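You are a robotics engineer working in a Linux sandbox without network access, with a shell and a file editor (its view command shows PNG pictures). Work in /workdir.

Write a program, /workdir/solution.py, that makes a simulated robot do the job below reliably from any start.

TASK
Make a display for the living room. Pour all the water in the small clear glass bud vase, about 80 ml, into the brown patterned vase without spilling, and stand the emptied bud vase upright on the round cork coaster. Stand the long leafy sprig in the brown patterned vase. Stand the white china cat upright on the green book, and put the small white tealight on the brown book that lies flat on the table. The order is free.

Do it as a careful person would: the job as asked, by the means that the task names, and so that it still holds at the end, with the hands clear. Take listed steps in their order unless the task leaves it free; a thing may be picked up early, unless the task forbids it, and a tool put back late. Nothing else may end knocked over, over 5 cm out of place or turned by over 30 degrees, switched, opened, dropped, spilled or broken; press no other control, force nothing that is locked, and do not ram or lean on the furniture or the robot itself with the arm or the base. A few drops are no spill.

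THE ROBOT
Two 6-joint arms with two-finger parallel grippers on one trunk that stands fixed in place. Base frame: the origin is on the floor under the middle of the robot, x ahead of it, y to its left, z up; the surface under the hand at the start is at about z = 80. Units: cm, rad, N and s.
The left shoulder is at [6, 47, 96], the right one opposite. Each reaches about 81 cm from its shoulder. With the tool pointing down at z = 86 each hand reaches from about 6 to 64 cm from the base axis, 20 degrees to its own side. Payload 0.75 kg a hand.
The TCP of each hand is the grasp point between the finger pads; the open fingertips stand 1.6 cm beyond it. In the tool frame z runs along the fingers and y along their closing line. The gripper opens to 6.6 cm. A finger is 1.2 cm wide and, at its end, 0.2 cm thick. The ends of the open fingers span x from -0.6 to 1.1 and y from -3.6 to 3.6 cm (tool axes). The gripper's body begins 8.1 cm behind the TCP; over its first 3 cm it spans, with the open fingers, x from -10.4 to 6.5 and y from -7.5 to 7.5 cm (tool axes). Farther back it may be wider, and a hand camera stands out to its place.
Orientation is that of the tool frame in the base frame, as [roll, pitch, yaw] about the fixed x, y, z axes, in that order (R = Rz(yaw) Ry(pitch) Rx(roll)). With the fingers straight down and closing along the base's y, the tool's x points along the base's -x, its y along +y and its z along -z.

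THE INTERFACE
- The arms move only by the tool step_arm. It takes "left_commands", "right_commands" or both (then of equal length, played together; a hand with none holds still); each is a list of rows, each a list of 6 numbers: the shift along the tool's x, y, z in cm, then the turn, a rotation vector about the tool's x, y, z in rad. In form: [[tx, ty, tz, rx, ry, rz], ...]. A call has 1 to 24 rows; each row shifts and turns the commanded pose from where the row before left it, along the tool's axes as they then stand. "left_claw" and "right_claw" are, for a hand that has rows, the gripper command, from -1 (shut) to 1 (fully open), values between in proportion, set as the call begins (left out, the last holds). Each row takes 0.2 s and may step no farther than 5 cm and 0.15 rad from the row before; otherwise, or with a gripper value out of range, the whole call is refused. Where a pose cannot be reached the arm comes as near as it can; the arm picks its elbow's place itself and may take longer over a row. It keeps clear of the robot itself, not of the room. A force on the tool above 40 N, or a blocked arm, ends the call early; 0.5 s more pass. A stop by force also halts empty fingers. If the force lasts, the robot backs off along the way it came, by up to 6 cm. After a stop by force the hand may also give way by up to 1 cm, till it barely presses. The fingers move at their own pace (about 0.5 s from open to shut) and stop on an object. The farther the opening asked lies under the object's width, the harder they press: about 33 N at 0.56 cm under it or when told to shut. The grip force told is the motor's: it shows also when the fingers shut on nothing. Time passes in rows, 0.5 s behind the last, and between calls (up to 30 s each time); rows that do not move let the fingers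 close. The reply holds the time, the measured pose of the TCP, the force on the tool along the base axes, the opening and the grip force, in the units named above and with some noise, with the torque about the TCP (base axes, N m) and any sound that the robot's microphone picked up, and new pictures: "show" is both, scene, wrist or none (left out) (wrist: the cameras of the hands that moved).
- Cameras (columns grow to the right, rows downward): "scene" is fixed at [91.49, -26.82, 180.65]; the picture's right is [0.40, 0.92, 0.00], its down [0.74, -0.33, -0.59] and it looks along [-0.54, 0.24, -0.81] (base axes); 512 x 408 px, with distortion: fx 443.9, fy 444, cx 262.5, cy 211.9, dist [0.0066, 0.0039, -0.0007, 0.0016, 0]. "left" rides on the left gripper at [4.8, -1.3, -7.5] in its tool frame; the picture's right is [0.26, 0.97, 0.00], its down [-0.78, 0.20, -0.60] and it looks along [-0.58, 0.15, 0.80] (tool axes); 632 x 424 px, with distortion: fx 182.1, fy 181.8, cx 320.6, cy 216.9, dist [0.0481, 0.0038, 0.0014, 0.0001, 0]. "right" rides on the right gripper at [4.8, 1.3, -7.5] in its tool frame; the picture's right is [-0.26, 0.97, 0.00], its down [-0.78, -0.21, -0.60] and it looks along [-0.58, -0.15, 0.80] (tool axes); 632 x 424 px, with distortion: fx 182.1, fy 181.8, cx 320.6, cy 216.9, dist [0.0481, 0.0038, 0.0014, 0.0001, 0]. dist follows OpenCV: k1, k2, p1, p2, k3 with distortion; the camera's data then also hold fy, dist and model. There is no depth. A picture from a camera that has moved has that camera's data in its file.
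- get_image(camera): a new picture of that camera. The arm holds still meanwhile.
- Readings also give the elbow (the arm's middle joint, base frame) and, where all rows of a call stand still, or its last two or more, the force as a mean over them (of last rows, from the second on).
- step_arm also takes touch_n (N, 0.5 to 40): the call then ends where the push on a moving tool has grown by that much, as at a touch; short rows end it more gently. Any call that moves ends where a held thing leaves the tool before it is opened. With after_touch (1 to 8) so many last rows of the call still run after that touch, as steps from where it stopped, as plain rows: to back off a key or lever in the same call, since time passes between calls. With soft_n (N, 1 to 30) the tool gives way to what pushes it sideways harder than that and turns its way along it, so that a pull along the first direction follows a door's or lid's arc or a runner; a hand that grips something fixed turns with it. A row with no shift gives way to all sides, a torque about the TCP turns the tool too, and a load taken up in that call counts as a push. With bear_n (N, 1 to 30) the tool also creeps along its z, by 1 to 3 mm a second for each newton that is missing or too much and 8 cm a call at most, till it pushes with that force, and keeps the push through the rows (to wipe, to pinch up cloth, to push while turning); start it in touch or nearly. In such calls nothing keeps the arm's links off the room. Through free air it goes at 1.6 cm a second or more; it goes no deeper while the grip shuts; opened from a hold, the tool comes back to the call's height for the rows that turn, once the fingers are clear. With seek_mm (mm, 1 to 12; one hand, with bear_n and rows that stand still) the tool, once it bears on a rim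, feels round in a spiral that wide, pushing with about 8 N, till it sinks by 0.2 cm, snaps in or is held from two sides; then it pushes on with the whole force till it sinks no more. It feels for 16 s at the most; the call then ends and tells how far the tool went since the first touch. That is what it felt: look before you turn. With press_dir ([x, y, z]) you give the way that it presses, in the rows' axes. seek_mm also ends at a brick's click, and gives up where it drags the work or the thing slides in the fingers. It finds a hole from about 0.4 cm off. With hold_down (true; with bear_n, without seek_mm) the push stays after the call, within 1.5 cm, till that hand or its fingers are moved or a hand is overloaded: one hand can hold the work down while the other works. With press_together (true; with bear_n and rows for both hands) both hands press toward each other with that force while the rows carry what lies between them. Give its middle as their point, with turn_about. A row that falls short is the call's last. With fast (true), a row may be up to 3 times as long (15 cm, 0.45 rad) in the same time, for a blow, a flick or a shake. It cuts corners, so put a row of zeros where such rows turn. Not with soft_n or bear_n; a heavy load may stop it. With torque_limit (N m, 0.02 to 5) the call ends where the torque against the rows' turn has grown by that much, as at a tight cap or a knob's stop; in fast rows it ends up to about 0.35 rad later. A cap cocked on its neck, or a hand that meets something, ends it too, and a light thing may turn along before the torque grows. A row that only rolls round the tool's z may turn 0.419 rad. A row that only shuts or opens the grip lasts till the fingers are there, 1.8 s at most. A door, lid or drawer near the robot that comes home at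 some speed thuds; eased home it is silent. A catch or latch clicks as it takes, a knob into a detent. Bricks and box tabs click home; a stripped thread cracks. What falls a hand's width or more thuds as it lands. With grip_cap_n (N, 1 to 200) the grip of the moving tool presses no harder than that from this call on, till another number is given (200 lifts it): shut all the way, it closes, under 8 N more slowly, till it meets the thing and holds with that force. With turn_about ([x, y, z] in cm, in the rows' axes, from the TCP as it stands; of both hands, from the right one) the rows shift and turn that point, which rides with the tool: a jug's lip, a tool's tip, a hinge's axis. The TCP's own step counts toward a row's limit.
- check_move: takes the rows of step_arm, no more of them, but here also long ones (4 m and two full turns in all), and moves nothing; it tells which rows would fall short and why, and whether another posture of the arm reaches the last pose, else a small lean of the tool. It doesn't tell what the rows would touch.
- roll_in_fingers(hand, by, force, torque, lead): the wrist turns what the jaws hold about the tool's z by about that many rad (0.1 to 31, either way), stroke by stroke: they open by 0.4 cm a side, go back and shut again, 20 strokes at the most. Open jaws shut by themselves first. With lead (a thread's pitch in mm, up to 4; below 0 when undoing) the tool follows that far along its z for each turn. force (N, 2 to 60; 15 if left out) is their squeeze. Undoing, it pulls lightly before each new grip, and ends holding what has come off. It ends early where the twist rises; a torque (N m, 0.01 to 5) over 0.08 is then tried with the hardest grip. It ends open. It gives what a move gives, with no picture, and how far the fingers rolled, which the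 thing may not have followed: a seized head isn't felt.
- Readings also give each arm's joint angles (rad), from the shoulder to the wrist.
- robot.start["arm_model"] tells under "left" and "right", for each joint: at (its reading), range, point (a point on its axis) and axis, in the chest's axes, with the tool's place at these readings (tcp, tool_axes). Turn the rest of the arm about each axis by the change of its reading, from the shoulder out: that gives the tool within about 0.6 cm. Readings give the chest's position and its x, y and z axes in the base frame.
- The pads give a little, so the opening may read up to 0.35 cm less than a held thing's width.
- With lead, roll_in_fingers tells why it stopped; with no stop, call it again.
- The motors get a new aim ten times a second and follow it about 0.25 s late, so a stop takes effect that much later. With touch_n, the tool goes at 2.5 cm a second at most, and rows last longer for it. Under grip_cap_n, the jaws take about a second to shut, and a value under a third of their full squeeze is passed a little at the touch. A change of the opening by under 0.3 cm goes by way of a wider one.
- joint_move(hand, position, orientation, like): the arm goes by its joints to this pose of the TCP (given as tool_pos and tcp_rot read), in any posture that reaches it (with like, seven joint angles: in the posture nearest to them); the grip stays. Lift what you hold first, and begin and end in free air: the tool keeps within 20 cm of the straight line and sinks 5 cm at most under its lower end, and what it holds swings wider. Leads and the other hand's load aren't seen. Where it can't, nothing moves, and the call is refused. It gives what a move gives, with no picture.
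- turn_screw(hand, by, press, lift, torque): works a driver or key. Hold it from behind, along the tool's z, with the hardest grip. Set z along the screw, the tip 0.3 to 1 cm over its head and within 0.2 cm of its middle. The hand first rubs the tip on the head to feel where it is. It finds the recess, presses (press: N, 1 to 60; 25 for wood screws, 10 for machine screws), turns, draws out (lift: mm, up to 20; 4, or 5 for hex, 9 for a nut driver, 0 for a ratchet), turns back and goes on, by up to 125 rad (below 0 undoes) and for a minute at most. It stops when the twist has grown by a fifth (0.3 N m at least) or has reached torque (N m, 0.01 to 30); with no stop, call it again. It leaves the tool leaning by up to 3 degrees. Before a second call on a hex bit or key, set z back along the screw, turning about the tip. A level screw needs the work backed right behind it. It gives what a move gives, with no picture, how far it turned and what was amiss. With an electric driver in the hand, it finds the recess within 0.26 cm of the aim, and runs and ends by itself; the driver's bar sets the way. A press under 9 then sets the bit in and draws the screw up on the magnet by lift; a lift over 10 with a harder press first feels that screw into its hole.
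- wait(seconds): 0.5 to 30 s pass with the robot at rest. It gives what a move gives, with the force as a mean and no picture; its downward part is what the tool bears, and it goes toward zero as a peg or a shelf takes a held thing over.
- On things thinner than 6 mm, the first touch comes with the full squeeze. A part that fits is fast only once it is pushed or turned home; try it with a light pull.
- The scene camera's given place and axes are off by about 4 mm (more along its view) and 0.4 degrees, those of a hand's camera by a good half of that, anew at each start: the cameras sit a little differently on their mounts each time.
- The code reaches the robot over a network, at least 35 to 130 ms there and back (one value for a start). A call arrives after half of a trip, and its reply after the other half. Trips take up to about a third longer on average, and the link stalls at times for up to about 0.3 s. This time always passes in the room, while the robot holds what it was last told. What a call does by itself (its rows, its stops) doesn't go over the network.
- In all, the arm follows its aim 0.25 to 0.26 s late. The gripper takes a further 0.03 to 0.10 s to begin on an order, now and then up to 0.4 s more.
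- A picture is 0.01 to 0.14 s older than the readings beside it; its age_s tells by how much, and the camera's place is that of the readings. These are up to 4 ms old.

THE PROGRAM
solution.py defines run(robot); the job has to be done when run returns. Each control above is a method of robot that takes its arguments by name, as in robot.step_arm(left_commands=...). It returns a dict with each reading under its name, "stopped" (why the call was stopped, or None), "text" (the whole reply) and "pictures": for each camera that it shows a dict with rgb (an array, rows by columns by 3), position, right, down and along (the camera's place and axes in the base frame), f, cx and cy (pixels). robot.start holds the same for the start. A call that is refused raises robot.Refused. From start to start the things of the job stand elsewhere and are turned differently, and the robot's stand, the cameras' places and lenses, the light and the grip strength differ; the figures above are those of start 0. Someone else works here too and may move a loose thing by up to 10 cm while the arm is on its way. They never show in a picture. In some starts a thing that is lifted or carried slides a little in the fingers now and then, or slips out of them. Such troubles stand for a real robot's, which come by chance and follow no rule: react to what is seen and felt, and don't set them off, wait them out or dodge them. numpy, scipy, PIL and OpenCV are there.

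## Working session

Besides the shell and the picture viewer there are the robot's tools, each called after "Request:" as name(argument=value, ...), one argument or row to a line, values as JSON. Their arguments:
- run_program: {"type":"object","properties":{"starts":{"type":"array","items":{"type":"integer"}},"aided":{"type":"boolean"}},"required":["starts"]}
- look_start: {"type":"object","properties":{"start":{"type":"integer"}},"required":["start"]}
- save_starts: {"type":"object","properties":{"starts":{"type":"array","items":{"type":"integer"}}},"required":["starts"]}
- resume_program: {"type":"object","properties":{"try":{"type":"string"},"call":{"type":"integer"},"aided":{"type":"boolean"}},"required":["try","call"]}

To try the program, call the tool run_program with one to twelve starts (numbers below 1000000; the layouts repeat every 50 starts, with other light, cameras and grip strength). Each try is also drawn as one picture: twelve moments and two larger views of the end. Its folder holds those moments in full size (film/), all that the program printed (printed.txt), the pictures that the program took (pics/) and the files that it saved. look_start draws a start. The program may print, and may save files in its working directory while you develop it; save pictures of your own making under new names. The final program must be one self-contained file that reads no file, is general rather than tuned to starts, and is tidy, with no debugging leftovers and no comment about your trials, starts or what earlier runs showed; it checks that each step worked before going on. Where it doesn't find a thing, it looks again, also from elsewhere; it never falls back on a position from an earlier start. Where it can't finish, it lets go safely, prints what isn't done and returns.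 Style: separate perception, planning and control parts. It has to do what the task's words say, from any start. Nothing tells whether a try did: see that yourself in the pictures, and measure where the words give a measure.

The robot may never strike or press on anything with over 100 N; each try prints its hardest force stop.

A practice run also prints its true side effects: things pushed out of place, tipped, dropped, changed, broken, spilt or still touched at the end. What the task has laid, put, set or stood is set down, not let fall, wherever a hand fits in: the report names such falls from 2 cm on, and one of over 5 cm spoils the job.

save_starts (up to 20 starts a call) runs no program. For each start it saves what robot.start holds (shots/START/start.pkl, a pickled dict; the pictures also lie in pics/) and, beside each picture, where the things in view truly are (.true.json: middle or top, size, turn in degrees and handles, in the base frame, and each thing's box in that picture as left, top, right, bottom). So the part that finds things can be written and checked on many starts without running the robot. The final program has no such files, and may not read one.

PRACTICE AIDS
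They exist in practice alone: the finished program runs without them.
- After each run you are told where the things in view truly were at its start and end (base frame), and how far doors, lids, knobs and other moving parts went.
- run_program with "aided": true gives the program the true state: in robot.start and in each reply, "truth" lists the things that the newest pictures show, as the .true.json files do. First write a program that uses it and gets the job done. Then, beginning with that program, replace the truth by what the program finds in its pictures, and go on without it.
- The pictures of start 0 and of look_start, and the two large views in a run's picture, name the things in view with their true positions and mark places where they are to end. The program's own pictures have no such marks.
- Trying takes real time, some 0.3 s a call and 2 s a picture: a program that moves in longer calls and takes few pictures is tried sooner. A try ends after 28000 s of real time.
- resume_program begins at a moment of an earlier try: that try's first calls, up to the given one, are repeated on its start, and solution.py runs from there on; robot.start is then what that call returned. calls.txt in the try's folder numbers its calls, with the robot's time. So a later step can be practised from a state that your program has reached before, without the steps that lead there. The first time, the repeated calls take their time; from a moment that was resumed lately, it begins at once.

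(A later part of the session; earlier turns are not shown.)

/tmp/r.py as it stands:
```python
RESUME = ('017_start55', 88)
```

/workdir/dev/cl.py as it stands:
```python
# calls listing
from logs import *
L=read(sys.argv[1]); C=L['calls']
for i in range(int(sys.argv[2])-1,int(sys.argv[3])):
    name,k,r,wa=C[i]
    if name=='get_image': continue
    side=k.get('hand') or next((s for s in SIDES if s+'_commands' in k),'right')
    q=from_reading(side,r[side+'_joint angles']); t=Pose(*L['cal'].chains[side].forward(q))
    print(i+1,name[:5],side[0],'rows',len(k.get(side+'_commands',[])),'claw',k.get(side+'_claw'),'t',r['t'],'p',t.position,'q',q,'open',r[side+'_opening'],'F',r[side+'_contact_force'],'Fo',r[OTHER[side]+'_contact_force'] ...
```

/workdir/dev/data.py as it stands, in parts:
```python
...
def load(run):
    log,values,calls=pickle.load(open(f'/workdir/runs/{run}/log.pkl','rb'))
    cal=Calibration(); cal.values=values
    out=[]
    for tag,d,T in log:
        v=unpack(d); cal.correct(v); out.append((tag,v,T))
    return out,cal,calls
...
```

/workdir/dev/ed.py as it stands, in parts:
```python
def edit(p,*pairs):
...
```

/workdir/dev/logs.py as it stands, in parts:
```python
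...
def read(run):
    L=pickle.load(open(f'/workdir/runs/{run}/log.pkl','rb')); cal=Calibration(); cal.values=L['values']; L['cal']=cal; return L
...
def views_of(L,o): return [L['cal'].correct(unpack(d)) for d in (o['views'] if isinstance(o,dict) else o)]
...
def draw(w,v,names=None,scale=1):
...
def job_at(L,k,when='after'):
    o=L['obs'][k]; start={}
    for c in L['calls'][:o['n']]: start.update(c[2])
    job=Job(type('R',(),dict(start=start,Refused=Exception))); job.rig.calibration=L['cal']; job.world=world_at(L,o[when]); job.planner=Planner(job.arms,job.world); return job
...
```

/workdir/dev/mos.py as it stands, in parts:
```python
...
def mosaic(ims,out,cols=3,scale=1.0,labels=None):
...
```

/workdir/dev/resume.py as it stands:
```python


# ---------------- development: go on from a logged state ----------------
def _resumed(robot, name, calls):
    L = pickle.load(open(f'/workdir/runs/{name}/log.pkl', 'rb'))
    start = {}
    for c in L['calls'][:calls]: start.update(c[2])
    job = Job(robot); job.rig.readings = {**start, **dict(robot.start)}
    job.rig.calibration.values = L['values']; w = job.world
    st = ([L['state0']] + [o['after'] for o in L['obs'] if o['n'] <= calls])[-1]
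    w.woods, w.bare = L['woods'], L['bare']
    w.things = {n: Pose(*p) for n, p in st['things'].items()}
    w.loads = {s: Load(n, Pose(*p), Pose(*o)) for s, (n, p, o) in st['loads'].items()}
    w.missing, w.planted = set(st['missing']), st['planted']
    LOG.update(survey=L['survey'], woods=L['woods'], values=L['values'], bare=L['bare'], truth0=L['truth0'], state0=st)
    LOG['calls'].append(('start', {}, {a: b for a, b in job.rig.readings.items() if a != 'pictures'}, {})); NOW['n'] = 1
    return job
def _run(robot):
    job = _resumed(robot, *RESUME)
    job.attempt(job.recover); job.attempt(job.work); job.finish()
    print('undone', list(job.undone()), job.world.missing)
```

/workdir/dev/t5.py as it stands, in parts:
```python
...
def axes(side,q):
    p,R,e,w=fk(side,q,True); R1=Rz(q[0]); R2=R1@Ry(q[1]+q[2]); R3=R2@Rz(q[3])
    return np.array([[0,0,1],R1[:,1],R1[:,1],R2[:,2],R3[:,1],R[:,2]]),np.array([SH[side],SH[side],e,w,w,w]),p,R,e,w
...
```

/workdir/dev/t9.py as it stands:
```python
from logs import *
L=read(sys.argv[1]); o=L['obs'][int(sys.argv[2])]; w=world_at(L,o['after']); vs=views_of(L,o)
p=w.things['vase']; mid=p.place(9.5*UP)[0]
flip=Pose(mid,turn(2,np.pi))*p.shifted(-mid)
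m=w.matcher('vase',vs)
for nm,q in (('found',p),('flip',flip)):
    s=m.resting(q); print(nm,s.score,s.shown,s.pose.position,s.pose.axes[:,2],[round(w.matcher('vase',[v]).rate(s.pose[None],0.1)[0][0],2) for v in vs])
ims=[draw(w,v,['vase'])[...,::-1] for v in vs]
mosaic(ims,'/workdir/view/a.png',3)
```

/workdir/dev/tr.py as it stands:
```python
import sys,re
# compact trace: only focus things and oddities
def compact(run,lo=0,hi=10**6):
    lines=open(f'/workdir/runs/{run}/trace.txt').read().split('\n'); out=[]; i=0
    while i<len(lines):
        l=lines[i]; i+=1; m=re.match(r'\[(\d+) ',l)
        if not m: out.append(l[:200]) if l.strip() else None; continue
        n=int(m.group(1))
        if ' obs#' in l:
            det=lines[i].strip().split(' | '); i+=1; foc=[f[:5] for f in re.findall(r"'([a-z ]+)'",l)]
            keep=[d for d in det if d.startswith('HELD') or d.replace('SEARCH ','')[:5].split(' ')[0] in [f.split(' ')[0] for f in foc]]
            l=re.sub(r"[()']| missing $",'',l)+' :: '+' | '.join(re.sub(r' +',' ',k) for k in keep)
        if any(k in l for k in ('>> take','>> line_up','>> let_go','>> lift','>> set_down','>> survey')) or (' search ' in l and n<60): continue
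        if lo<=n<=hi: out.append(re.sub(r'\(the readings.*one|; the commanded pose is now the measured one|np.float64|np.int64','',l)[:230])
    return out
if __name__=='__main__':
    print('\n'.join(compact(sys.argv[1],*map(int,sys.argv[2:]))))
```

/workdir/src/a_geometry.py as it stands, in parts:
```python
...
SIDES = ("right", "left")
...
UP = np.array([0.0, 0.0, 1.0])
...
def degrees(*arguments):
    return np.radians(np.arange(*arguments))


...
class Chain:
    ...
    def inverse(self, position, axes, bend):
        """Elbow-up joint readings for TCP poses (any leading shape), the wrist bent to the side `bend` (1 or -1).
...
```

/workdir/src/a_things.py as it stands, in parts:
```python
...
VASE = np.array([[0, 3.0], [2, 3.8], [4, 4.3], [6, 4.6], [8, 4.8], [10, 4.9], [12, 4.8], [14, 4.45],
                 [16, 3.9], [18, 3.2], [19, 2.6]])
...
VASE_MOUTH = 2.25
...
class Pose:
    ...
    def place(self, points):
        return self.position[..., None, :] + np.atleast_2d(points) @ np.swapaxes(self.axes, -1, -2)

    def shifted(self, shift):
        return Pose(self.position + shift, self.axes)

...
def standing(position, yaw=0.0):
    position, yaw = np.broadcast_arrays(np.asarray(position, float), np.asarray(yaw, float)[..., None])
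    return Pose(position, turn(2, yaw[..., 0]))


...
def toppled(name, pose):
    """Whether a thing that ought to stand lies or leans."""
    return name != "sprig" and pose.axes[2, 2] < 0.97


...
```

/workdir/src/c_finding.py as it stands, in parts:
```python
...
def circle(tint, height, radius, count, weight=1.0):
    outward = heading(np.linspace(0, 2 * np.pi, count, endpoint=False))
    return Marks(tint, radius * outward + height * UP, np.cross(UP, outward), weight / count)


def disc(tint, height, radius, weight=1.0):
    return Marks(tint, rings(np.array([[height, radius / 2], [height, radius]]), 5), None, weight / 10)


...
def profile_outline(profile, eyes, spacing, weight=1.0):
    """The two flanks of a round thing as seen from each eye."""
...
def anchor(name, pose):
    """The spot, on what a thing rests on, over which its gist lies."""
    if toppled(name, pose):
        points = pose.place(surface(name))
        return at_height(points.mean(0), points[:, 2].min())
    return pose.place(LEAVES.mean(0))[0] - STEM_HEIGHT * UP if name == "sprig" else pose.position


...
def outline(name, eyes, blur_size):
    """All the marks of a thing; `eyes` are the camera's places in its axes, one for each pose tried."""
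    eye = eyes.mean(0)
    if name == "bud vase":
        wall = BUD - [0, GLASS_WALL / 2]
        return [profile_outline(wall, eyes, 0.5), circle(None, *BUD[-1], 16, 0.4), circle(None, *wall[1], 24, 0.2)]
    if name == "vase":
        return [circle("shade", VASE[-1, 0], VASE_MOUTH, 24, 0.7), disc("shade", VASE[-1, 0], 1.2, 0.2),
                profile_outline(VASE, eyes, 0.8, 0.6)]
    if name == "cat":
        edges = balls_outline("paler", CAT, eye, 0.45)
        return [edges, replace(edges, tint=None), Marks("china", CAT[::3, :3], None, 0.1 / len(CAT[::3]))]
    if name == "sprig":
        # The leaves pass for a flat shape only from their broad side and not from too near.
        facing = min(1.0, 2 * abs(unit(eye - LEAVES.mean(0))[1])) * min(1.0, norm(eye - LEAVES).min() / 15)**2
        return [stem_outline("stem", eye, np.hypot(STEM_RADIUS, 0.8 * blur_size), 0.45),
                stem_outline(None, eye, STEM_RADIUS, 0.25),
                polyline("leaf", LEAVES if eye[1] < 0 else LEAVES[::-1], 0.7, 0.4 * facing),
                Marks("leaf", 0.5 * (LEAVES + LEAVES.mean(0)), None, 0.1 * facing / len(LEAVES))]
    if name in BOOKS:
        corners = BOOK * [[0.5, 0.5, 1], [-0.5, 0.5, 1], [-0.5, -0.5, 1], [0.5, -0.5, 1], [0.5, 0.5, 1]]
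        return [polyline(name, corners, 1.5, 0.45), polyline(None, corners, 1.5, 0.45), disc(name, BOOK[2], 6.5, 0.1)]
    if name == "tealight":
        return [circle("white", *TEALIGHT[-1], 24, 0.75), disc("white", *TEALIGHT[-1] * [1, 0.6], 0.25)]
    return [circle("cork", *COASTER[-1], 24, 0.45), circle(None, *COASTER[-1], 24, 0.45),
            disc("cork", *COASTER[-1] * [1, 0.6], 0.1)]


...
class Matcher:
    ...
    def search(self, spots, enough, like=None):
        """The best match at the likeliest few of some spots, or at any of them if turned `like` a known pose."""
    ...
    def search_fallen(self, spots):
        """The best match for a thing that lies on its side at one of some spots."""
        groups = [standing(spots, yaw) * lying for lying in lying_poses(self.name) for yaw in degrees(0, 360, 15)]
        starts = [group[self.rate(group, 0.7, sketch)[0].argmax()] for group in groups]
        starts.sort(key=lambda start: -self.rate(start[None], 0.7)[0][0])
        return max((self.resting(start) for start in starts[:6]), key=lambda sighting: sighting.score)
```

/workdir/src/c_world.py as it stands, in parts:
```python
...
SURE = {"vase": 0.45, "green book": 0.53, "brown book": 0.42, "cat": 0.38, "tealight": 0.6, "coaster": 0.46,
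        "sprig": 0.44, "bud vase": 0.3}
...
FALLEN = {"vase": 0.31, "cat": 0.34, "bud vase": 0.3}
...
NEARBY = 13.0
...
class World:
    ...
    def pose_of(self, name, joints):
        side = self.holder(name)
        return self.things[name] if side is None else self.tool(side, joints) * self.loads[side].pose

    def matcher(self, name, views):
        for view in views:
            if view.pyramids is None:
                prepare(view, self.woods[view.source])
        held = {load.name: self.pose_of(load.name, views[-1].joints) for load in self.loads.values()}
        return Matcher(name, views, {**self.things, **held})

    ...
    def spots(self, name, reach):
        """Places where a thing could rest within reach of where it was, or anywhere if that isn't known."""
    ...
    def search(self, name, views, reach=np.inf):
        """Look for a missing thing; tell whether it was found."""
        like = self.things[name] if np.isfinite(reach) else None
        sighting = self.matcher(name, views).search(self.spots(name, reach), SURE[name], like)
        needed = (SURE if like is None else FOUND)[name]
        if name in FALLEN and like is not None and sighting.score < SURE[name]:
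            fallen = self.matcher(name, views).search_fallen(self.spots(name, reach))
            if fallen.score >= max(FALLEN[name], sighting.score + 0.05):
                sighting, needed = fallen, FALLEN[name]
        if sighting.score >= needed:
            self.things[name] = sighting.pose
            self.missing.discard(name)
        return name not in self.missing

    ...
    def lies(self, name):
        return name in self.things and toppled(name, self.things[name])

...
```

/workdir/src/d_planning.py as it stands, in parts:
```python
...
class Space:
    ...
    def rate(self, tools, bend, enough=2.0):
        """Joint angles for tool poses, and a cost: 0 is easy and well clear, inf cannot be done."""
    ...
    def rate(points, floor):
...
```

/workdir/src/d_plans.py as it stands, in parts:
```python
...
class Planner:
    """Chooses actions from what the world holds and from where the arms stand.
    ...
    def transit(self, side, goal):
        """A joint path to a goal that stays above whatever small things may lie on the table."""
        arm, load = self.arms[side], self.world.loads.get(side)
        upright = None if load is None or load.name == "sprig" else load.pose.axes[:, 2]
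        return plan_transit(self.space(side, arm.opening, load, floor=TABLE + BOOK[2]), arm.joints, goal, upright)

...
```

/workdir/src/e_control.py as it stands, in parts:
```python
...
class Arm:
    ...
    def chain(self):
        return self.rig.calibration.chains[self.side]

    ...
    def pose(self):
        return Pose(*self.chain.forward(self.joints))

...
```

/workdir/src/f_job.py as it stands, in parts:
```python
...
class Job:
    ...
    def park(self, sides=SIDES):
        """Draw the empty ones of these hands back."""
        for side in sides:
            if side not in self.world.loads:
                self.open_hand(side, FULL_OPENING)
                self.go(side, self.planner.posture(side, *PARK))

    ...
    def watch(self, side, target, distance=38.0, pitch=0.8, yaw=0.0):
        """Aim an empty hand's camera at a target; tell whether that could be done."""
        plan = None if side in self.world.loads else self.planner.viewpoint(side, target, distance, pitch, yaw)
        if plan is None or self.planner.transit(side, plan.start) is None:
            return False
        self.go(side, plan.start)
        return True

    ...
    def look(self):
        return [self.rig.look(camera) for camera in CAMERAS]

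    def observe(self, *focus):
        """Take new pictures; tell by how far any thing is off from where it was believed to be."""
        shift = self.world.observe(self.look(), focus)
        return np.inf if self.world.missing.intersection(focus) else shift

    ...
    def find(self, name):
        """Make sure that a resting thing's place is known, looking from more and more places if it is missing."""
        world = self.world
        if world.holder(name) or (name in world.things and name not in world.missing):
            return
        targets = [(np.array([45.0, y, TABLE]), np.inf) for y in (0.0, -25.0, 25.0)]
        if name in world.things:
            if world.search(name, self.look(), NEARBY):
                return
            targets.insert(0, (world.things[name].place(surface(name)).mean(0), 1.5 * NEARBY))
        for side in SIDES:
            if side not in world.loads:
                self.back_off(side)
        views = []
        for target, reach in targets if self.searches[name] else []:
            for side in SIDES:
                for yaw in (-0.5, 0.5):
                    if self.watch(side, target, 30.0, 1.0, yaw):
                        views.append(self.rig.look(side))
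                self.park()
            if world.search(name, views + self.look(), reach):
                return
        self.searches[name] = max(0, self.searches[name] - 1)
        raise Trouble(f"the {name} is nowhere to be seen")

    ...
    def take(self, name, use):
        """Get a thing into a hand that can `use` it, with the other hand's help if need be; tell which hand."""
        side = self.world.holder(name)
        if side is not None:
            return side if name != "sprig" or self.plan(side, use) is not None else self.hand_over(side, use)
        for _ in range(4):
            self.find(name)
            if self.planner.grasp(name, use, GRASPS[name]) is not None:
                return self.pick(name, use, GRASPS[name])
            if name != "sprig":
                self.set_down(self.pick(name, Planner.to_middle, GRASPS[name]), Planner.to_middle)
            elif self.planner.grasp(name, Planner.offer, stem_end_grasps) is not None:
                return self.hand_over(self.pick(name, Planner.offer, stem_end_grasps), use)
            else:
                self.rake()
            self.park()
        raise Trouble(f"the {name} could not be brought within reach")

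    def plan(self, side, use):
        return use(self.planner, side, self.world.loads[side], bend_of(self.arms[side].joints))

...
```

View /workdir/view/a.png

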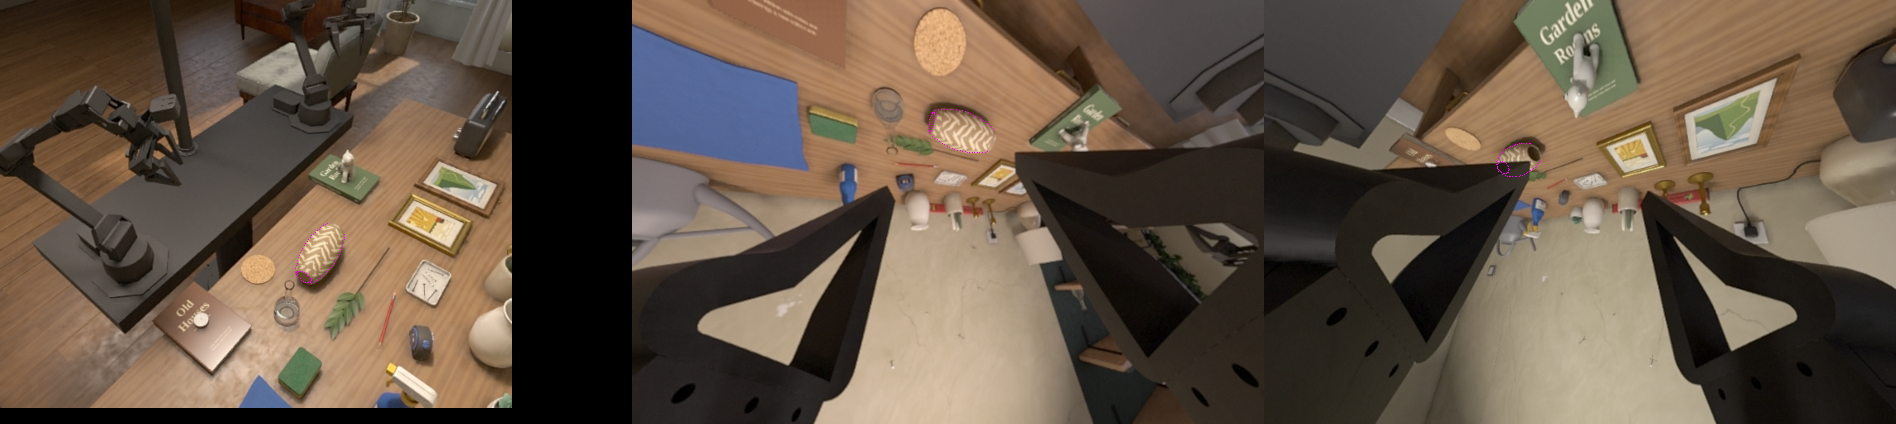

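```bash
cd /workdir; cp -r src src_old8; cd dev; cat ed.py; python3 - <<'E'
from ed import edit
edit('src/c_finding.py',
('''        return [circle("shade", VASE[-1, 0], VASE_MOUTH, 24, 0.7), disc("shade", VASE[-1, 0], 1.2, 0.2),
                profile_outline(VASE, eyes, 0.8, 0.6)]
''','''        # Its mouth and its underside are both dark; a circle seen from below runs the other way round.
        height, radius = (VASE[-1, 0], VASE_MOUTH) if eye[2] > 0 else (0.0, -VASE[0, 1])
        facing = not 0 < eye[2] < VASE[-1, 0]
        return [circle("shade", height, radius, 24, 0.7 * facing), disc("shade", height, 1.2, 0.2 * facing),
                profile_outline(VASE, eyes, 0.8, 0.6)]
'''))
edit('src/c_world.py',
('''        if name in FALLEN and like is not None and sighting.score < SURE[name]:
            fallen = self.matcher(name, views).search_fallen(self.spots(name, reach))
            if fallen.score >= max(FALLEN[name], sighting.score + 0.05):
''','''        if name in FALLEN and like is not None and (sighting.score < SURE[name] or toppled(name, sighting.pose)):
            fallen = self.matcher(name, views).search_fallen(self.spots(name, reach))
            if fallen.score >= max(FALLEN[name], sighting.score + 0.05 * (not toppled(name, sighting.pose))):
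'''))
edit('src/f_job.py',
('''        views = []
        for target, reach in targets if self.searches[name] else []:
            for side in SIDES:
                for yaw in (-0.5, 0.5):
                    if self.watch(side, target, 30.0, 1.0, yaw):
                        views.append(self.rig.look(side))
                self.park()
            if world.search''','''        views = []
        for target, reach in targets if self.searches[name] else []:
            views += self.look_around(target, 1.0)
            if world.search'''),
('''    def observe(self, *focus):
        """Take new''','''    def look_around(self, target, pitch):
        """Pictures of a place that the empty hands take from several sides."""
        views = []
        for side in SIDES:
            for yaw in (-0.5, 0.5):
                if self.watch(side, target, 30.0, pitch, yaw):
                    views.append(self.rig.look(side))
            self.park()
        return views

    def observe(self, *focus):
        """Take new'''),
('''        self.find(name)
        if self.world.lies(name):
            self.spilt''','''        self.find(name)
        if self.world.lies(name):
            self.world.search(name, self.look_around(anchor(name, self.world.things[name]), 0.7) + self.look(), NEARBY)
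        if self.world.lies(name):
            self.spilt'''))
E
./mk.sh dev/harness.py; python3 t9.py 030_start45 5; echo "RESUME=('030_start45',89)" > /tmp/r.py; ./mk.sh dev/harness.py dev/resume.py /tmp/r.py; grep -n -m3 -E '^ *(88|89|90|177|178|179)\b' ../runs/030_start45/calls.txt; tail -3 ../runs/030_start45/calls.txt; head -3 ../runs/030_start45/calls.txt
```

```text
def edit(p,*pairs):
    p='/workdir/'+p; s=open(p).read()
    for a,b in pairs:
        if isinstance(a,tuple):
            i=s.index(a[0]); j=s.index(a[1],i) if a[1] else len(s); s=s[:i]+b+s[j:]
        else:
            assert s.count(a)==1,(s.count(a),a); s=s.replace(a,b)
    open(p,'w').write(s)
found 0.4256913565351332 1.7075393946912336 [45.57 -1.33 85.  ] [ 0.06 -1.   -0.01] [np.float64(0.39), np.float64(0.42), np.float64(0.26)]
flip 0.5104354632289178 1.6824328400363233 [ 46.99 -20.29  83.98] [-0.08  0.99  0.09] [np.float64(0.39), np.float64(0.44), np.float64(0.51)]
88:88 212.4 s step_arm
89:89 214.2 s step_arm
90:90 215.1 s joint_move
212 438.9 s get_image
213 439.0 s get_image
214 439.2 s get_image
1 0.8 s joint_move
2 3.4 s step_arm
3 4.3 s joint_move
```

Request:
resume_program(
  try="030_start45",
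  call=178,
  aided=true,
)

```text
start 45: the program ran to its end; ended at 509 s after 56 calls; force stops 0; side effects: carved vase tipped; carved vase was pushed out of place; carved vase is still touched; picture: runs/031_start45/film.png
truly, at the start (base frame, cm): bud vase middle [48.6, -30.5, 87.5], turned 84.0 degrees; brown patterned vase middle [45.9, -10.0, 89.5], turned -56.0 degrees; coaster middle [33.6, -24.0, 80.3], turned 174.0 degrees; bay sprig middle [60.1, -11.0, 80.5], turned 0.0 degrees; white china cat middle [31.8, 1.7, 85.1], turned -22.0 degrees; book middle [33.5, 25.2, 81.2], turned -180.0 degrees; tealight middle [34.0, -8.8, 80.8], turned 110.0 degrees; book middle [33.5, -46.8, 81.2], turned -180.0 degrees
truly, at the end (base frame, cm): bud vase middle [48.6, -30.5, 87.5], turned 84.0 degrees; brown patterned vase middle [48.5, -3.5, 104.2], turned -34.0 degrees; coaster middle [33.6, -24.0, 80.3], turned 174.0 degrees; bay sprig middle [60.1, -11.0, 80.5], turned 0.0 degrees; white china cat middle [33.7, 25.2, 87.5], turned -42.0 degrees; book middle [33.5, 25.2, 81.2], turned -178.0 degrees; tealight middle [33.5, -46.7, 83.2], turned 81.0 degrees; book middle [33.6, -46.8, 81.2], turned 180.0 degrees; nail dish middle [74.0, 2.0, 80.8], turned -90.0 degrees; pencil middle [70.0, -15.0, 80.4], turned -78.0 degrees; gilt-framed field picture middle [66.9, 24.0, 80.9], turned -90.0 degrees
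truly, parts that move: water mister trigger turns from 0 (shut) to 20 (open) degrees: -0 at the start, -0 to -0 on the way, -0 at the end; third table drawer slides from 0 (shut) to 340 (open) mm: 0 at the start, 0 to 0 on the way, 0 at the end; second table drawer slides from 0 (shut) to 340 (open) mm: 0 at the start, 0 to 0 on the way, 0 at the end; radio tuning knob turns from 0 (shut) to 270 (open) degrees: 0 at the start, 0 to 0 on the way, 0 at the end; left table drawer slides from 0 (shut) to 340 (open) mm: 0 at the start, 0 to 0 on the way, 0 at the end
Trouble: no grasp on the vase is within reach.
Trouble: the left hand cannot go on with the vase as it holds it.
Trouble: the left hand cannot go on with the vase as it holds it.
Trouble: the left hand cannot go on with the vase as it holds it.
Trouble: the left hand cannot go on with the vase as it holds it.
^^^^^^^^^^^
  File "solution.py", line 1586, in useful
    then = use(later, plan.side, plan.choice, bend_of(plan.start))
  File "solution.py", line 1665, in pour_and_place
    plan = self.pour(side, load, bend)
  File "solution.py", line 1654, in pour
    plans, outward = [], self.arms[side].chain.outward(self.world.top_of("vase"))
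                                                       ~~~~~~~~~~~~~~~~~^^^^^^^^
  File "solution.py", line 977, in top_of
    return self.things[name].position + (BOOK[2] if name in BOOKS else ROUND[name][-1, 0]) * UP
           ~~~~~~~~~~~^^^^^^
KeyError: 'vase'
```

```bash
cd /workdir; python3 dev/tr.py 031_start45 | cut -c1-300 | head -40; cd dev; python3 cl.py 031_start45 1 60 | cut -c1-200
```

```text
[1 0s] >> recover
[1 0s] >> review
[4 0s] obs#0  shift 0.00 missing {vase} :: vase 0.11/1.5/0.4 | SEARCH vase 0.13/1.4 at [43.98 -8.39 80. ]
[7 0s] >> pour
[23 455s] >> pick vase to_origin rim_grasps
[23 455s] TROUBLE no grasp on the vase is within reach @ choose_arm < pick < stand_up < pour < empty_bud_vase
[23 455s] >> recover
[23 455s] >> review
[26 455s] obs#3  shift 0.00 :: 
[26 455s] >> pour
[39 479s] >> pick vase to_origin rim_grasps
[45 491s] obs#5 vase, shift 0.36 :: vase 0.54/1.8/0.4
[49 494s] obs#6 vase, shift 0.25 :: vase 0.57/1.7/0.3
[51 498s] reach_for True opening 0.64 q [-0.67  0.78  1.37 -1.38  0.83  1.88]
[55 503s] obs#7 vase, shift 11.31 :: HELD vase 0.23/1.0/11.3 d=[10.54 -2.58 3.17] r=[ -6.34 -38.15 -8.24]
[56 506s] TROUBLE the left hand cannot go on with the vase as it holds it @ line_up < set_down < stand_up < pour < empty_bud_vase
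[56 506s] >> recover
[57 509s] TROUBLE the left hand cannot go on with the vase as it holds it @ line_up < set_down < recover
[57 509s] >> recover
[57 509s] TROUBLE the left hand cannot go on with the vase as it holds it @ line_up < set_down < recover
[57 509s] >> recover
[57 509s] TROUBLE the left hand cannot go on with the vase as it holds it @ line_up < set_down < recover
[57 509s] >> pour
[57 509s] CRASH Traceback (most recent call last):
  File "solution.py", line 2493, in run
    _run(robot)
    ~~~~^^^^^^^
  File "solution.py", line 2519, in _run
    job.attempt(job.recover); job.attempt(job.work); job.finish()
                              ~~~~~~~~~~~^^^^^^^^^^
  File "solution.py", line 2486, in attempt
    return _attempt(self, traced, *arguments)
  File "solution.py", line 2365, in attempt
    action(*arguments)
    ~~~~~~^^^^^^^^^^^^
  File "solution.py", line 2483, in traced
    try: action(*a)
         ~~~~~~^^^^
  File "solution.py", line 2393, in work
    if not (self.attempt(*step) and self.attempt(self.park)):
1 start r rows 0 claw None t 429.9 p [ 21.95 -35.82 119.96] q [ 0.38 -0.81  1.85  0.22  1.54 -0.34] open 6.58 F [2.6, -0.4, -5.5] Fo [1.8, -4.2, -8.4]   
8 joint r rows 0 claw None t 433.8 p [ 21.95 -35.81 120.04] q [ 0.38 -0.81  1.84  0.22  1.54 -0.34] open 6.58 F [-0.4, 3.4, 3.8] Fo [1.7, -3.9, -5.0]   
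9 step_ r rows 11 claw None t 436.6 p [ 35.84 -13.1  100.36] q [ 1.06  0.04  1.87 -0.69  0.85  1.17] open 6.58 F [0.4, -0.3, 6.9] Fo [2.0, -3.1, -3.4]   
11 step_ r rows 12 claw None t 439.8 p [ 42.44 -20.6  100.29] q [ 0.42  0.03  1.88  0.67  0.84 -1.21] open 6.58 F [13.5, 6.2, -0.3] Fo [1.3, -4.3, -2.4]   
13 step_ r rows 10 claw None t 442.6 p [ 22.12 -35.96 120.1 ] q [ 0.36 -0.81  1.84  0.23  1.54 -0.35] open 6.58 F [2.9, -0.4, -7.3] Fo [2.1, -3.6, -1.4]   
14 joint l rows 0 claw None t 443.4 p [ 22.04  37.   120.18] q [-0.34 -0.81  1.84 -0.24  1.55  0.38] open 6.54 F [2.6, 2.7, 5.0] Fo [3.7, -1.4, -6.4]   
15 step_ l rows 3 claw None t 444.6 p [ 22.31  36.61 119.85] q [-0.37 -0.8   1.84 -0.23  1.54  0.35] open 6.54 F [-1.6, 4.7, 6.3] Fo [4.0, -1.0, -6.1]   
16 step_ l rows 14 claw None t 448.1 p [ 44.89   0.19 100.66] q [-0.72  0.54  1.12 -0.58  0.98  0.88] open 6.54 F [-15.9, 14.5, -3.9] Fo [2.2, -0.8, -3.4]   
18 step_ l rows 10 claw None t 450.9 p [36.49 -5.71 99.77] q [-1.17  0.56  1.11  0.47  0.99 -0.93] open 6.54 F [-2.1, 6.9, 0.5] Fo [3.7, -0.9, -2.6]   
20 step_ l rows 15 claw None t 454.7 p [ 22.27  36.62 119.97] q [-0.36 -0.81  1.84 -0.23  1.54  0.35] open 6.54 F [5.0, -5.2, 9.0] Fo [3.3, -0.7, -0.4]   
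27 step_ r rows 11 claw None t 462.3 p [ 35.55 -13.72 100.23] q [ 1.06  0.03  1.89 -0.69  0.87  1.19] open 6.58 F [-0.4, -2.5, 3.8] Fo [3.6, -5.1, 4.2]   
29 step_ r rows 12 claw None t 465.5 p [ 42.45 -21.51 100.43] q [ 0.4   0.02  1.9   0.68  0.85 -1.22] open 6.58 F [12.6, 5.4, 1.3] Fo [3.3, -2.7, 3.9]   
31 step_ r rows 10 claw None t 468.3 p [ 22.12 -35.85 120.32] q [ 0.37 -0.81  1.83  0.23  1.54 -0.34] open 6.58 F [3.5, -1.0, -8.6] Fo [3.1, -1.9, 3.2]   
32 step_ l rows 15 claw None t 471.9 p [ 45.06  -0.47 100.32] q [-0.72  0.57  1.08 -0.58  1.    0.87] open 6.54 F [-11.3, 10.9, -1.5] Fo [3.3, -1.3, -4.0]   
34 step_ l rows 10 claw None t 474.7 p [36.58 -6.37 99.97] q [-1.17  0.58  1.07  0.47  1.   -0.92] open 6.54 F [-4.9, 14.8, -2.9] Fo [3.2, -0.5, -3.3]   
36 step_ l rows 16 claw None t 478.7 p [ 22.14  36.51 119.94] q [-0.39 -0.81  1.84 -0.21  1.54  0.33] open 6.54 F [4.3, -6.0, 8.0] Fo [2.8, -1.2, -1.2]   
40 step_ r rows 8 claw None t 485.3 p [ 31.37 -16.2  111.23] q [ 0.89 -0.33  1.92 -0.02  0.8  -0.  ] open 6.58 F [0.9, -1.4, 6.8] Fo [3.6, -3.3, 4.3]   
41 step_ l rows 4 claw 0.3333333333333335 t 487.3 p [ 21.99  36.61 119.83] q [-0.39 -0.81  1.84 -0.22  1.54  0.34] open 4.43 F [2.6, -4.4, 1.2] Fo [0.3, -2.0, 5.8]   
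42 step_ l rows 15 claw None t 490.9 p [43.52  2.56 89.19] q [-0.58  0.66  1.51 -1.39  0.9   1.92] open 4.43 F [-12.1, 9.4, 4.7] Fo [0.4, -1.9, 3.3]   
46 step_ l rows 6 claw None t 493.6 p [43.09 -1.14 86.86] q [-0.65  0.75  1.41 -1.39  0.84  1.88] open 4.43 F [-13.6, 12.9, 4.2] Fo [-1.0, -2.4, 2.6]   
50 step_ l rows 4 claw None t 495.7 p [43.11 -1.98 86.14] q [-0.66  0.78  1.37 -1.39  0.84  1.88] open 4.47 F [-14.0, 12.7, 4.3] Fo [-0.5, -2.5, 3.2]   
51 step_ l rows 6 claw -1.0 t 497.8 p [42.68 -2.38 86.16] q [-0.67  0.78  1.37 -1.38  0.83  1.88] open 0.64 F [-13.0, 11.2, 2.8] Fo [-1.4, -2.2, 1.7]   
52 step_ l rows 23 claw None t 503.0 p [ 42.55  -2.29 101.73] q [-0.68  0.56  1.2  -1.07  0.99  1.4 ] open 0.48 F [0.4, -1.3, -14.4] Fo [-0.7, -1.7, 1.8]   
56 step_ r rows 8 claw None t 506.1 p [ 22.57 -35.4  120.1 ] q [ 0.39 -0.79  1.84  0.22  1.52 -0.34] open 6.58 F [1.7, 4.1, -7.2] Fo [2.9, -3.1, -12.2]   
57 step_ l rows 9 claw None t 508.6 p [ 43.2    1.85 110.87] q [-0.61  0.46  1.05 -0.96  1.2   1.19] open 0.49 F [1.3, -2.8, -13.9] Fo [0.4, 3.5, -5.3]   Traceback (most recent call last):
  File "/workdir/dev/cl.py", line 5, in <module>
    name,k,r,wa=C[i]
                ~^^^
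IndexError: list index out of range
```

View /workdir/runs/031_start45/film.png

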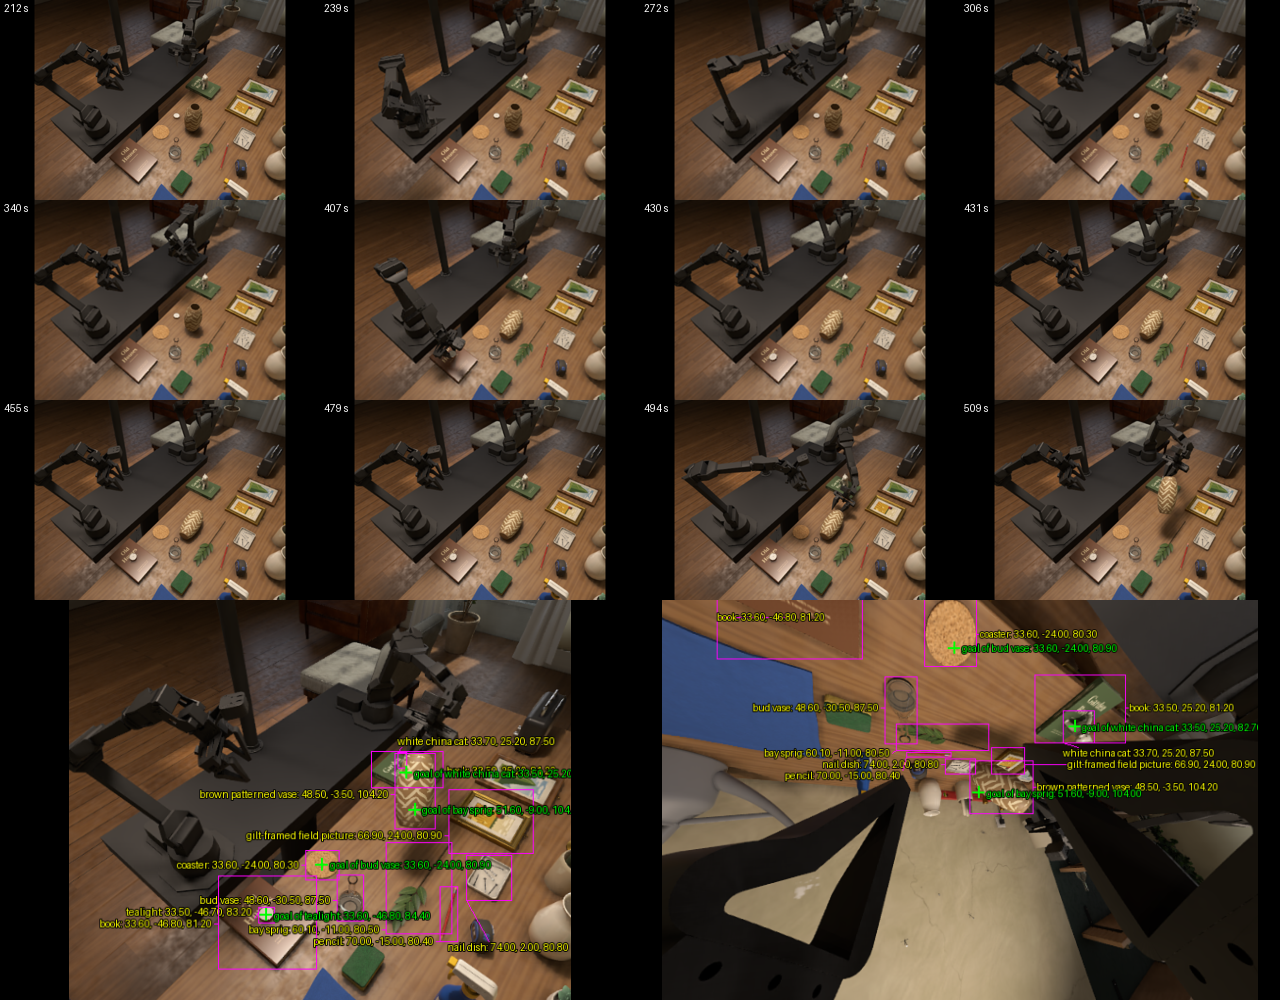

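```bash
cd /workdir/dev; export OMP_NUM_THREADS=1 OPENBLAS_NUM_THREADS=1; cat ../src/d_planning.py | sed -n 1,140p; cat > t10.py <<'E'
from logs import *
L=read('031_start45'); job=job_at(L,7); w=job.world; arm=job.arms['left']; load=w.loads['left']
p=w.pose_of('vase',job.rig.joints); print('believed',p.position,p.axes[:,2],p.place(9.5*UP)); print({k:v for k,v in L['obs'][7]['truth']['brown patterned vase'].items() if k!='box'})
print('tool',arm.pose.position,arm.pose.axes); print('load in tool',load.pose.position,load.pose.axes[:,2]); b=L['obs'][7]['before']['loads']['left'][1]; print('before',b[0],b[1][:,2])
print('origin',load.origin.position,anchor('vase',load.origin))
feet=anchor('vase',load.origin); yaws=degrees(0,360,10); rests=standing(np.repeat([feet],36,0),yaws); tools=rests*load.pose.inverse()
print('tool z axis',tools.axes[0][:,2],tools.position[0])
space=job.planner.space('left',4.4,load,('table',))
for way in (1,-1):
    q=space.chain.inverse(*tools,way); print(way,np.isfinite(q).all(1).astype(int)); print(np.round(space.rate(tools,way)[1],1)); print(np.round(space.rate(tools.shifted(4.5*UP),way)[1],1))
pl=job.plan('left',Planner.to_origin); print(pl)
if pl: print(job.planner.transit('left',pl.start) is None)
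ims=[draw(w,v,['vase'])[...,::-1] for v in views_of(L,L['obs'][7])]
mosaic(ims,'/workdir/view/a.png',3)
E
python3 t10.py
```

```text
# =====================================================================================
# Planning: the robot's shape, clearance and paths
# =====================================================================================

# Boxes (x, y and z ranges): in tool axes from the TCP, and in link or forearm axes from the wrist.
HAND_BOXES = [((-3.4, 3.2), (-7.5, 7.5), (-10.6, -7.6)), ((3.0, 6.5), (-2.6, 2.6), (-10.6, -7.0)),
              ((-11.3, -3.0), (-2.4, 2.4), (-14.0, -9.0)), ((-3.2, 3.2), (-3.2, 3.2), (-13.5, -10.6))]
LINK_BOXES = [((-3.6, 2.2), (-3.0, 3.0), (-1.5, 7.0))]
FOREARM_BOXES = [((-2.6, 2.6), (-3.3, 3.3), (-13.0, 1.5)), ((-2.6, 2.6), (-2.6, 2.6), (-32.0, -13.0))]
UPPER_ARM_BOX = ((-3.5, 3.5), (-4.5, 4.5), (-8.0, 33.0))
HAND_POINTS = np.concatenate([box_points(box, 2.4) for box in HAND_BOXES])
LINK_POINTS = np.concatenate([box_points(box, 3.0) for box in LINK_BOXES])
FOREARM_POINTS = np.concatenate([box_points(box, 3.5) for box in FOREARM_BOXES])


def finger_section(z, opening, sign):
    low, high, thickness = (np.interp(-z, -FINGER[:, 0], FINGER[:, k]) for k in (1, 2, 3))
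    return np.array([[x, sign * (opening / 2 + y), z] for x in (low, high) for y in (0.0, thickness)])


def finger_pieces(opening):
    """Both fingers as convex pieces, each given by its corners in tool axes."""
    return [np.concatenate([finger_section(a, opening, sign), finger_section(b, opening, sign)])
            for sign in (-1, 1) for a, b in zip(FINGER[:-1, 0], FINGER[1:, 0])]


def finger_points(opening):
    return np.concatenate([finger_section(z, opening, sign) for sign in (-1, 1) for z in np.linspace(1.6, -7, 8)])


def arm_boxes(chain, q):
    """The arm and the gripper's body as boxes, each with the pose in whose axes it is given."""
    _, wrist, forearm, link, tool = chain.frames(q)
    upper = turn(2, q[0]) @ turn(1, q[1] + 0.1)
    groups = ((HAND_BOXES, wrist + HAND * tool[:, 2], tool), (LINK_BOXES, wrist, link),
              (FOREARM_BOXES, wrist, forearm), ([UPPER_ARM_BOX], chain.shoulder, upper))
    return [(Pose(origin, axes), box) for boxes, origin, axes in groups for box in boxes]


class Column:
    """An upright round obstacle, given by its foot and its radius at a list of heights."""

    def __init__(self, foot, profile):
        self.foot, self.profile = np.array(foot, np.float32), np.array(profile, float)

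    def distance(self, points):
        heights, radii = self.profile.T
        x, y, z = np.moveaxis(points - self.foot, -1, 0)
        beside, above = np.sqrt(x * x + y * y) - np.interp(z, heights, radii), z - heights[-1]
        return np.where((beside > 0) & (above > 0), np.sqrt(beside**2 + above**2), np.maximum(beside, above))


class Block:
    """An obstacle shaped like a box, given in the axes of a pose."""

    def __init__(self, pose, box):
        self.half_size = np.ptp(box, axis=1).astype(np.float32) / 2
        self.middle, self.axes = pose.place(np.mean(box, 1))[0].astype(np.float32), pose.axes.astype(np.float32)

    def distance(self, points):
        x, y, z = np.moveaxis(np.abs((points - self.middle) @ self.axes) - self.half_size, -1, 0)
        return np.maximum(np.maximum(x, y), z)


def block(*box):
    return Block(standing(np.zeros(3)), box)


def obstacle(name, pose):
    """The room that a thing takes up."""
    if name in ROUND and pose.axes[2, 2] > 0.98:
        return Column(pose.position, ROUND[name])
    points = surface(name)
    return Block(pose, np.c_[points.min(0), points.max(0)])


class Group:
    """Several obstacles kept at a further distance; points that are far from all of them are rated quickly."""

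    def __init__(self, blocks, margin):
        self.blocks, self.margin = blocks, margin
        corners = np.array([shape.middle + sign * np.abs(shape.axes) @ shape.half_size
                            for shape in blocks for sign in (-1, 1)])
        self.bounds = block(*np.c_[corners.min(0), corners.max(0)])

    def distance(self, points):
        found = self.bounds.distance(points)
        near = found < 3 + self.margin
        found[near] = np.min([shape.distance(points[near]) for shape in self.blocks], 0)
        return found - self.margin


def leeway(q):
    """How far rows of joint angles are from the joints' limits and from a straight wrist."""
    return np.minimum(np.minimum(q - JOINT_LOW, JOINT_HIGH - q).min(-1), np.abs(q[:, 4]) - STRAIGHT_WRIST)


class Space:
    """What one arm has to keep clear of, with the opening of its fingers and what they hold.

    The fingers and the load may come right down to the `obstacles` named in `touchable`.
    """

    def __init__(self, chain, obstacles, opening, load=(), touchable=()):
        self.chain, self.obstacles, self.touchable = chain, obstacles, touchable
        self.tips = np.concatenate([finger_points(opening), np.reshape(load, (-1, 3))])

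    def clearance(self, q):
        """The least distance to any obstacle for each row of joint angles; -inf if out of reach."""
        q = np.reshape(q, (-1, 6))
        least = np.full(len(q), -np.inf)
        valid = np.flatnonzero(np.isfinite(q).all(1))
        for first in range(0, len(valid), 100):
            rows = valid[first:first + 100]
            _, wrist, forearm, link, tool = self.chain.frames(q[rows])
            tcp = wrist + HAND * tool[..., 2]
            parts = ((self.tips, tcp, tool), (HAND_POINTS, tcp, tool), (LINK_POINTS, wrist, link),
                     (FOREARM_POINTS, wrist, forearm))
            points = np.concatenate([Pose(origin, axes).place(local) for local, origin, axes in parts], 1)
            points = points.astype(np.float32)
            least[rows] = np.min([shape.distance(points[:, len(self.tips) * (name in self.touchable):]).min(1)
                                  for name, shape in self.obstacles.items()], 0)
        return least

    def rate(self, tools, bend, enough=2.0):
        """Joint angles for tool poses, and a cost: 0 is easy and well clear, inf cannot be done."""
        q = self.chain.inverse(*tools, bend)
        clearance = self.clearance(q)
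        margin = leeway(q)
        cost = (np.maximum(0, enough - clearance)**2 + 0.15 * np.abs(q[:, 3]) + 0.03 * np.abs(q[:, 5])
                + 4 * np.maximum(0, 0.25 - margin) + 3 * np.maximum(0, 0.55 - q[:, 2]))
        return q, np.where((clearance > 0.4) & (margin > 0.04), cost, np.inf)


def travel(chain, a, b):
    """A measure in cm of how far the hand goes between joint angles."""
    change = np.abs(np.asarray(b) - a)
    return np.maximum(norm(chain.forward(b)[0] - chain.forward(a)[0]), (change * [30, 30, 30, 12, 16, 10]).max(-1))
believed [ 47.42 -14.86  88.84] [-0.14  0.69  0.71] [[46.13 -8.33 95.62]]
{'name': 'brown patterned vase', 'centre': [47.9, -7.9, 95.3], 'size': [9.9, 9.6, 19.0], 'yaw': -33.0, 'tilt': 43, 'foot_top_z': [84.1, 106.6], 'call': 55}
tool [ 42.55  -2.29 101.73] [[ 0.08  0.99 -0.11]
 [ 0.53 -0.14 -0.83]
 [-0.84  0.   -0.54]]
load in tool [ 4.53  6.52 16.88] [-0.24 -0.23 -0.94]
before [-6.66  6.05 15.34] [ 0.41 -0.21 -0.89]
origin [ 46.94 -19.68  83.92] [46.18 -9.85 80.  ]
tool z axis [-0.22  0.25 -0.94] [46.37 -7.48 98.5 ]
1 [0 0 0 0 0 0 0 0 0 0 0 0 0 0 0 0 0 0 0 0 0 0 0 0 0 0 0 0 0 0 0 0 0 0 0 0]
[inf inf inf inf inf inf inf inf inf inf inf inf inf inf inf inf inf inf inf inf inf inf inf inf inf inf inf inf inf inf inf inf inf inf inf inf]
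[inf inf inf inf inf inf inf inf inf inf inf inf inf inf inf inf inf inf inf inf inf inf inf inf inf inf inf inf inf inf inf inf inf inf inf inf]
-1 [0 0 0 0 0 0 0 0 0 0 0 0 0 0 0 0 0 0 0 0 0 0 0 0 0 0 0 0 0 0 0 0 0 0 0 0]
[inf inf inf inf inf inf inf inf inf inf inf inf inf inf inf inf inf inf inf inf inf inf inf inf inf inf inf inf inf inf inf inf inf inf inf inf]
[inf inf inf inf inf inf inf inf inf inf inf inf inf inf inf inf inf inf inf inf inf inf inf inf inf inf inf inf inf inf inf inf inf inf inf inf]
None
```

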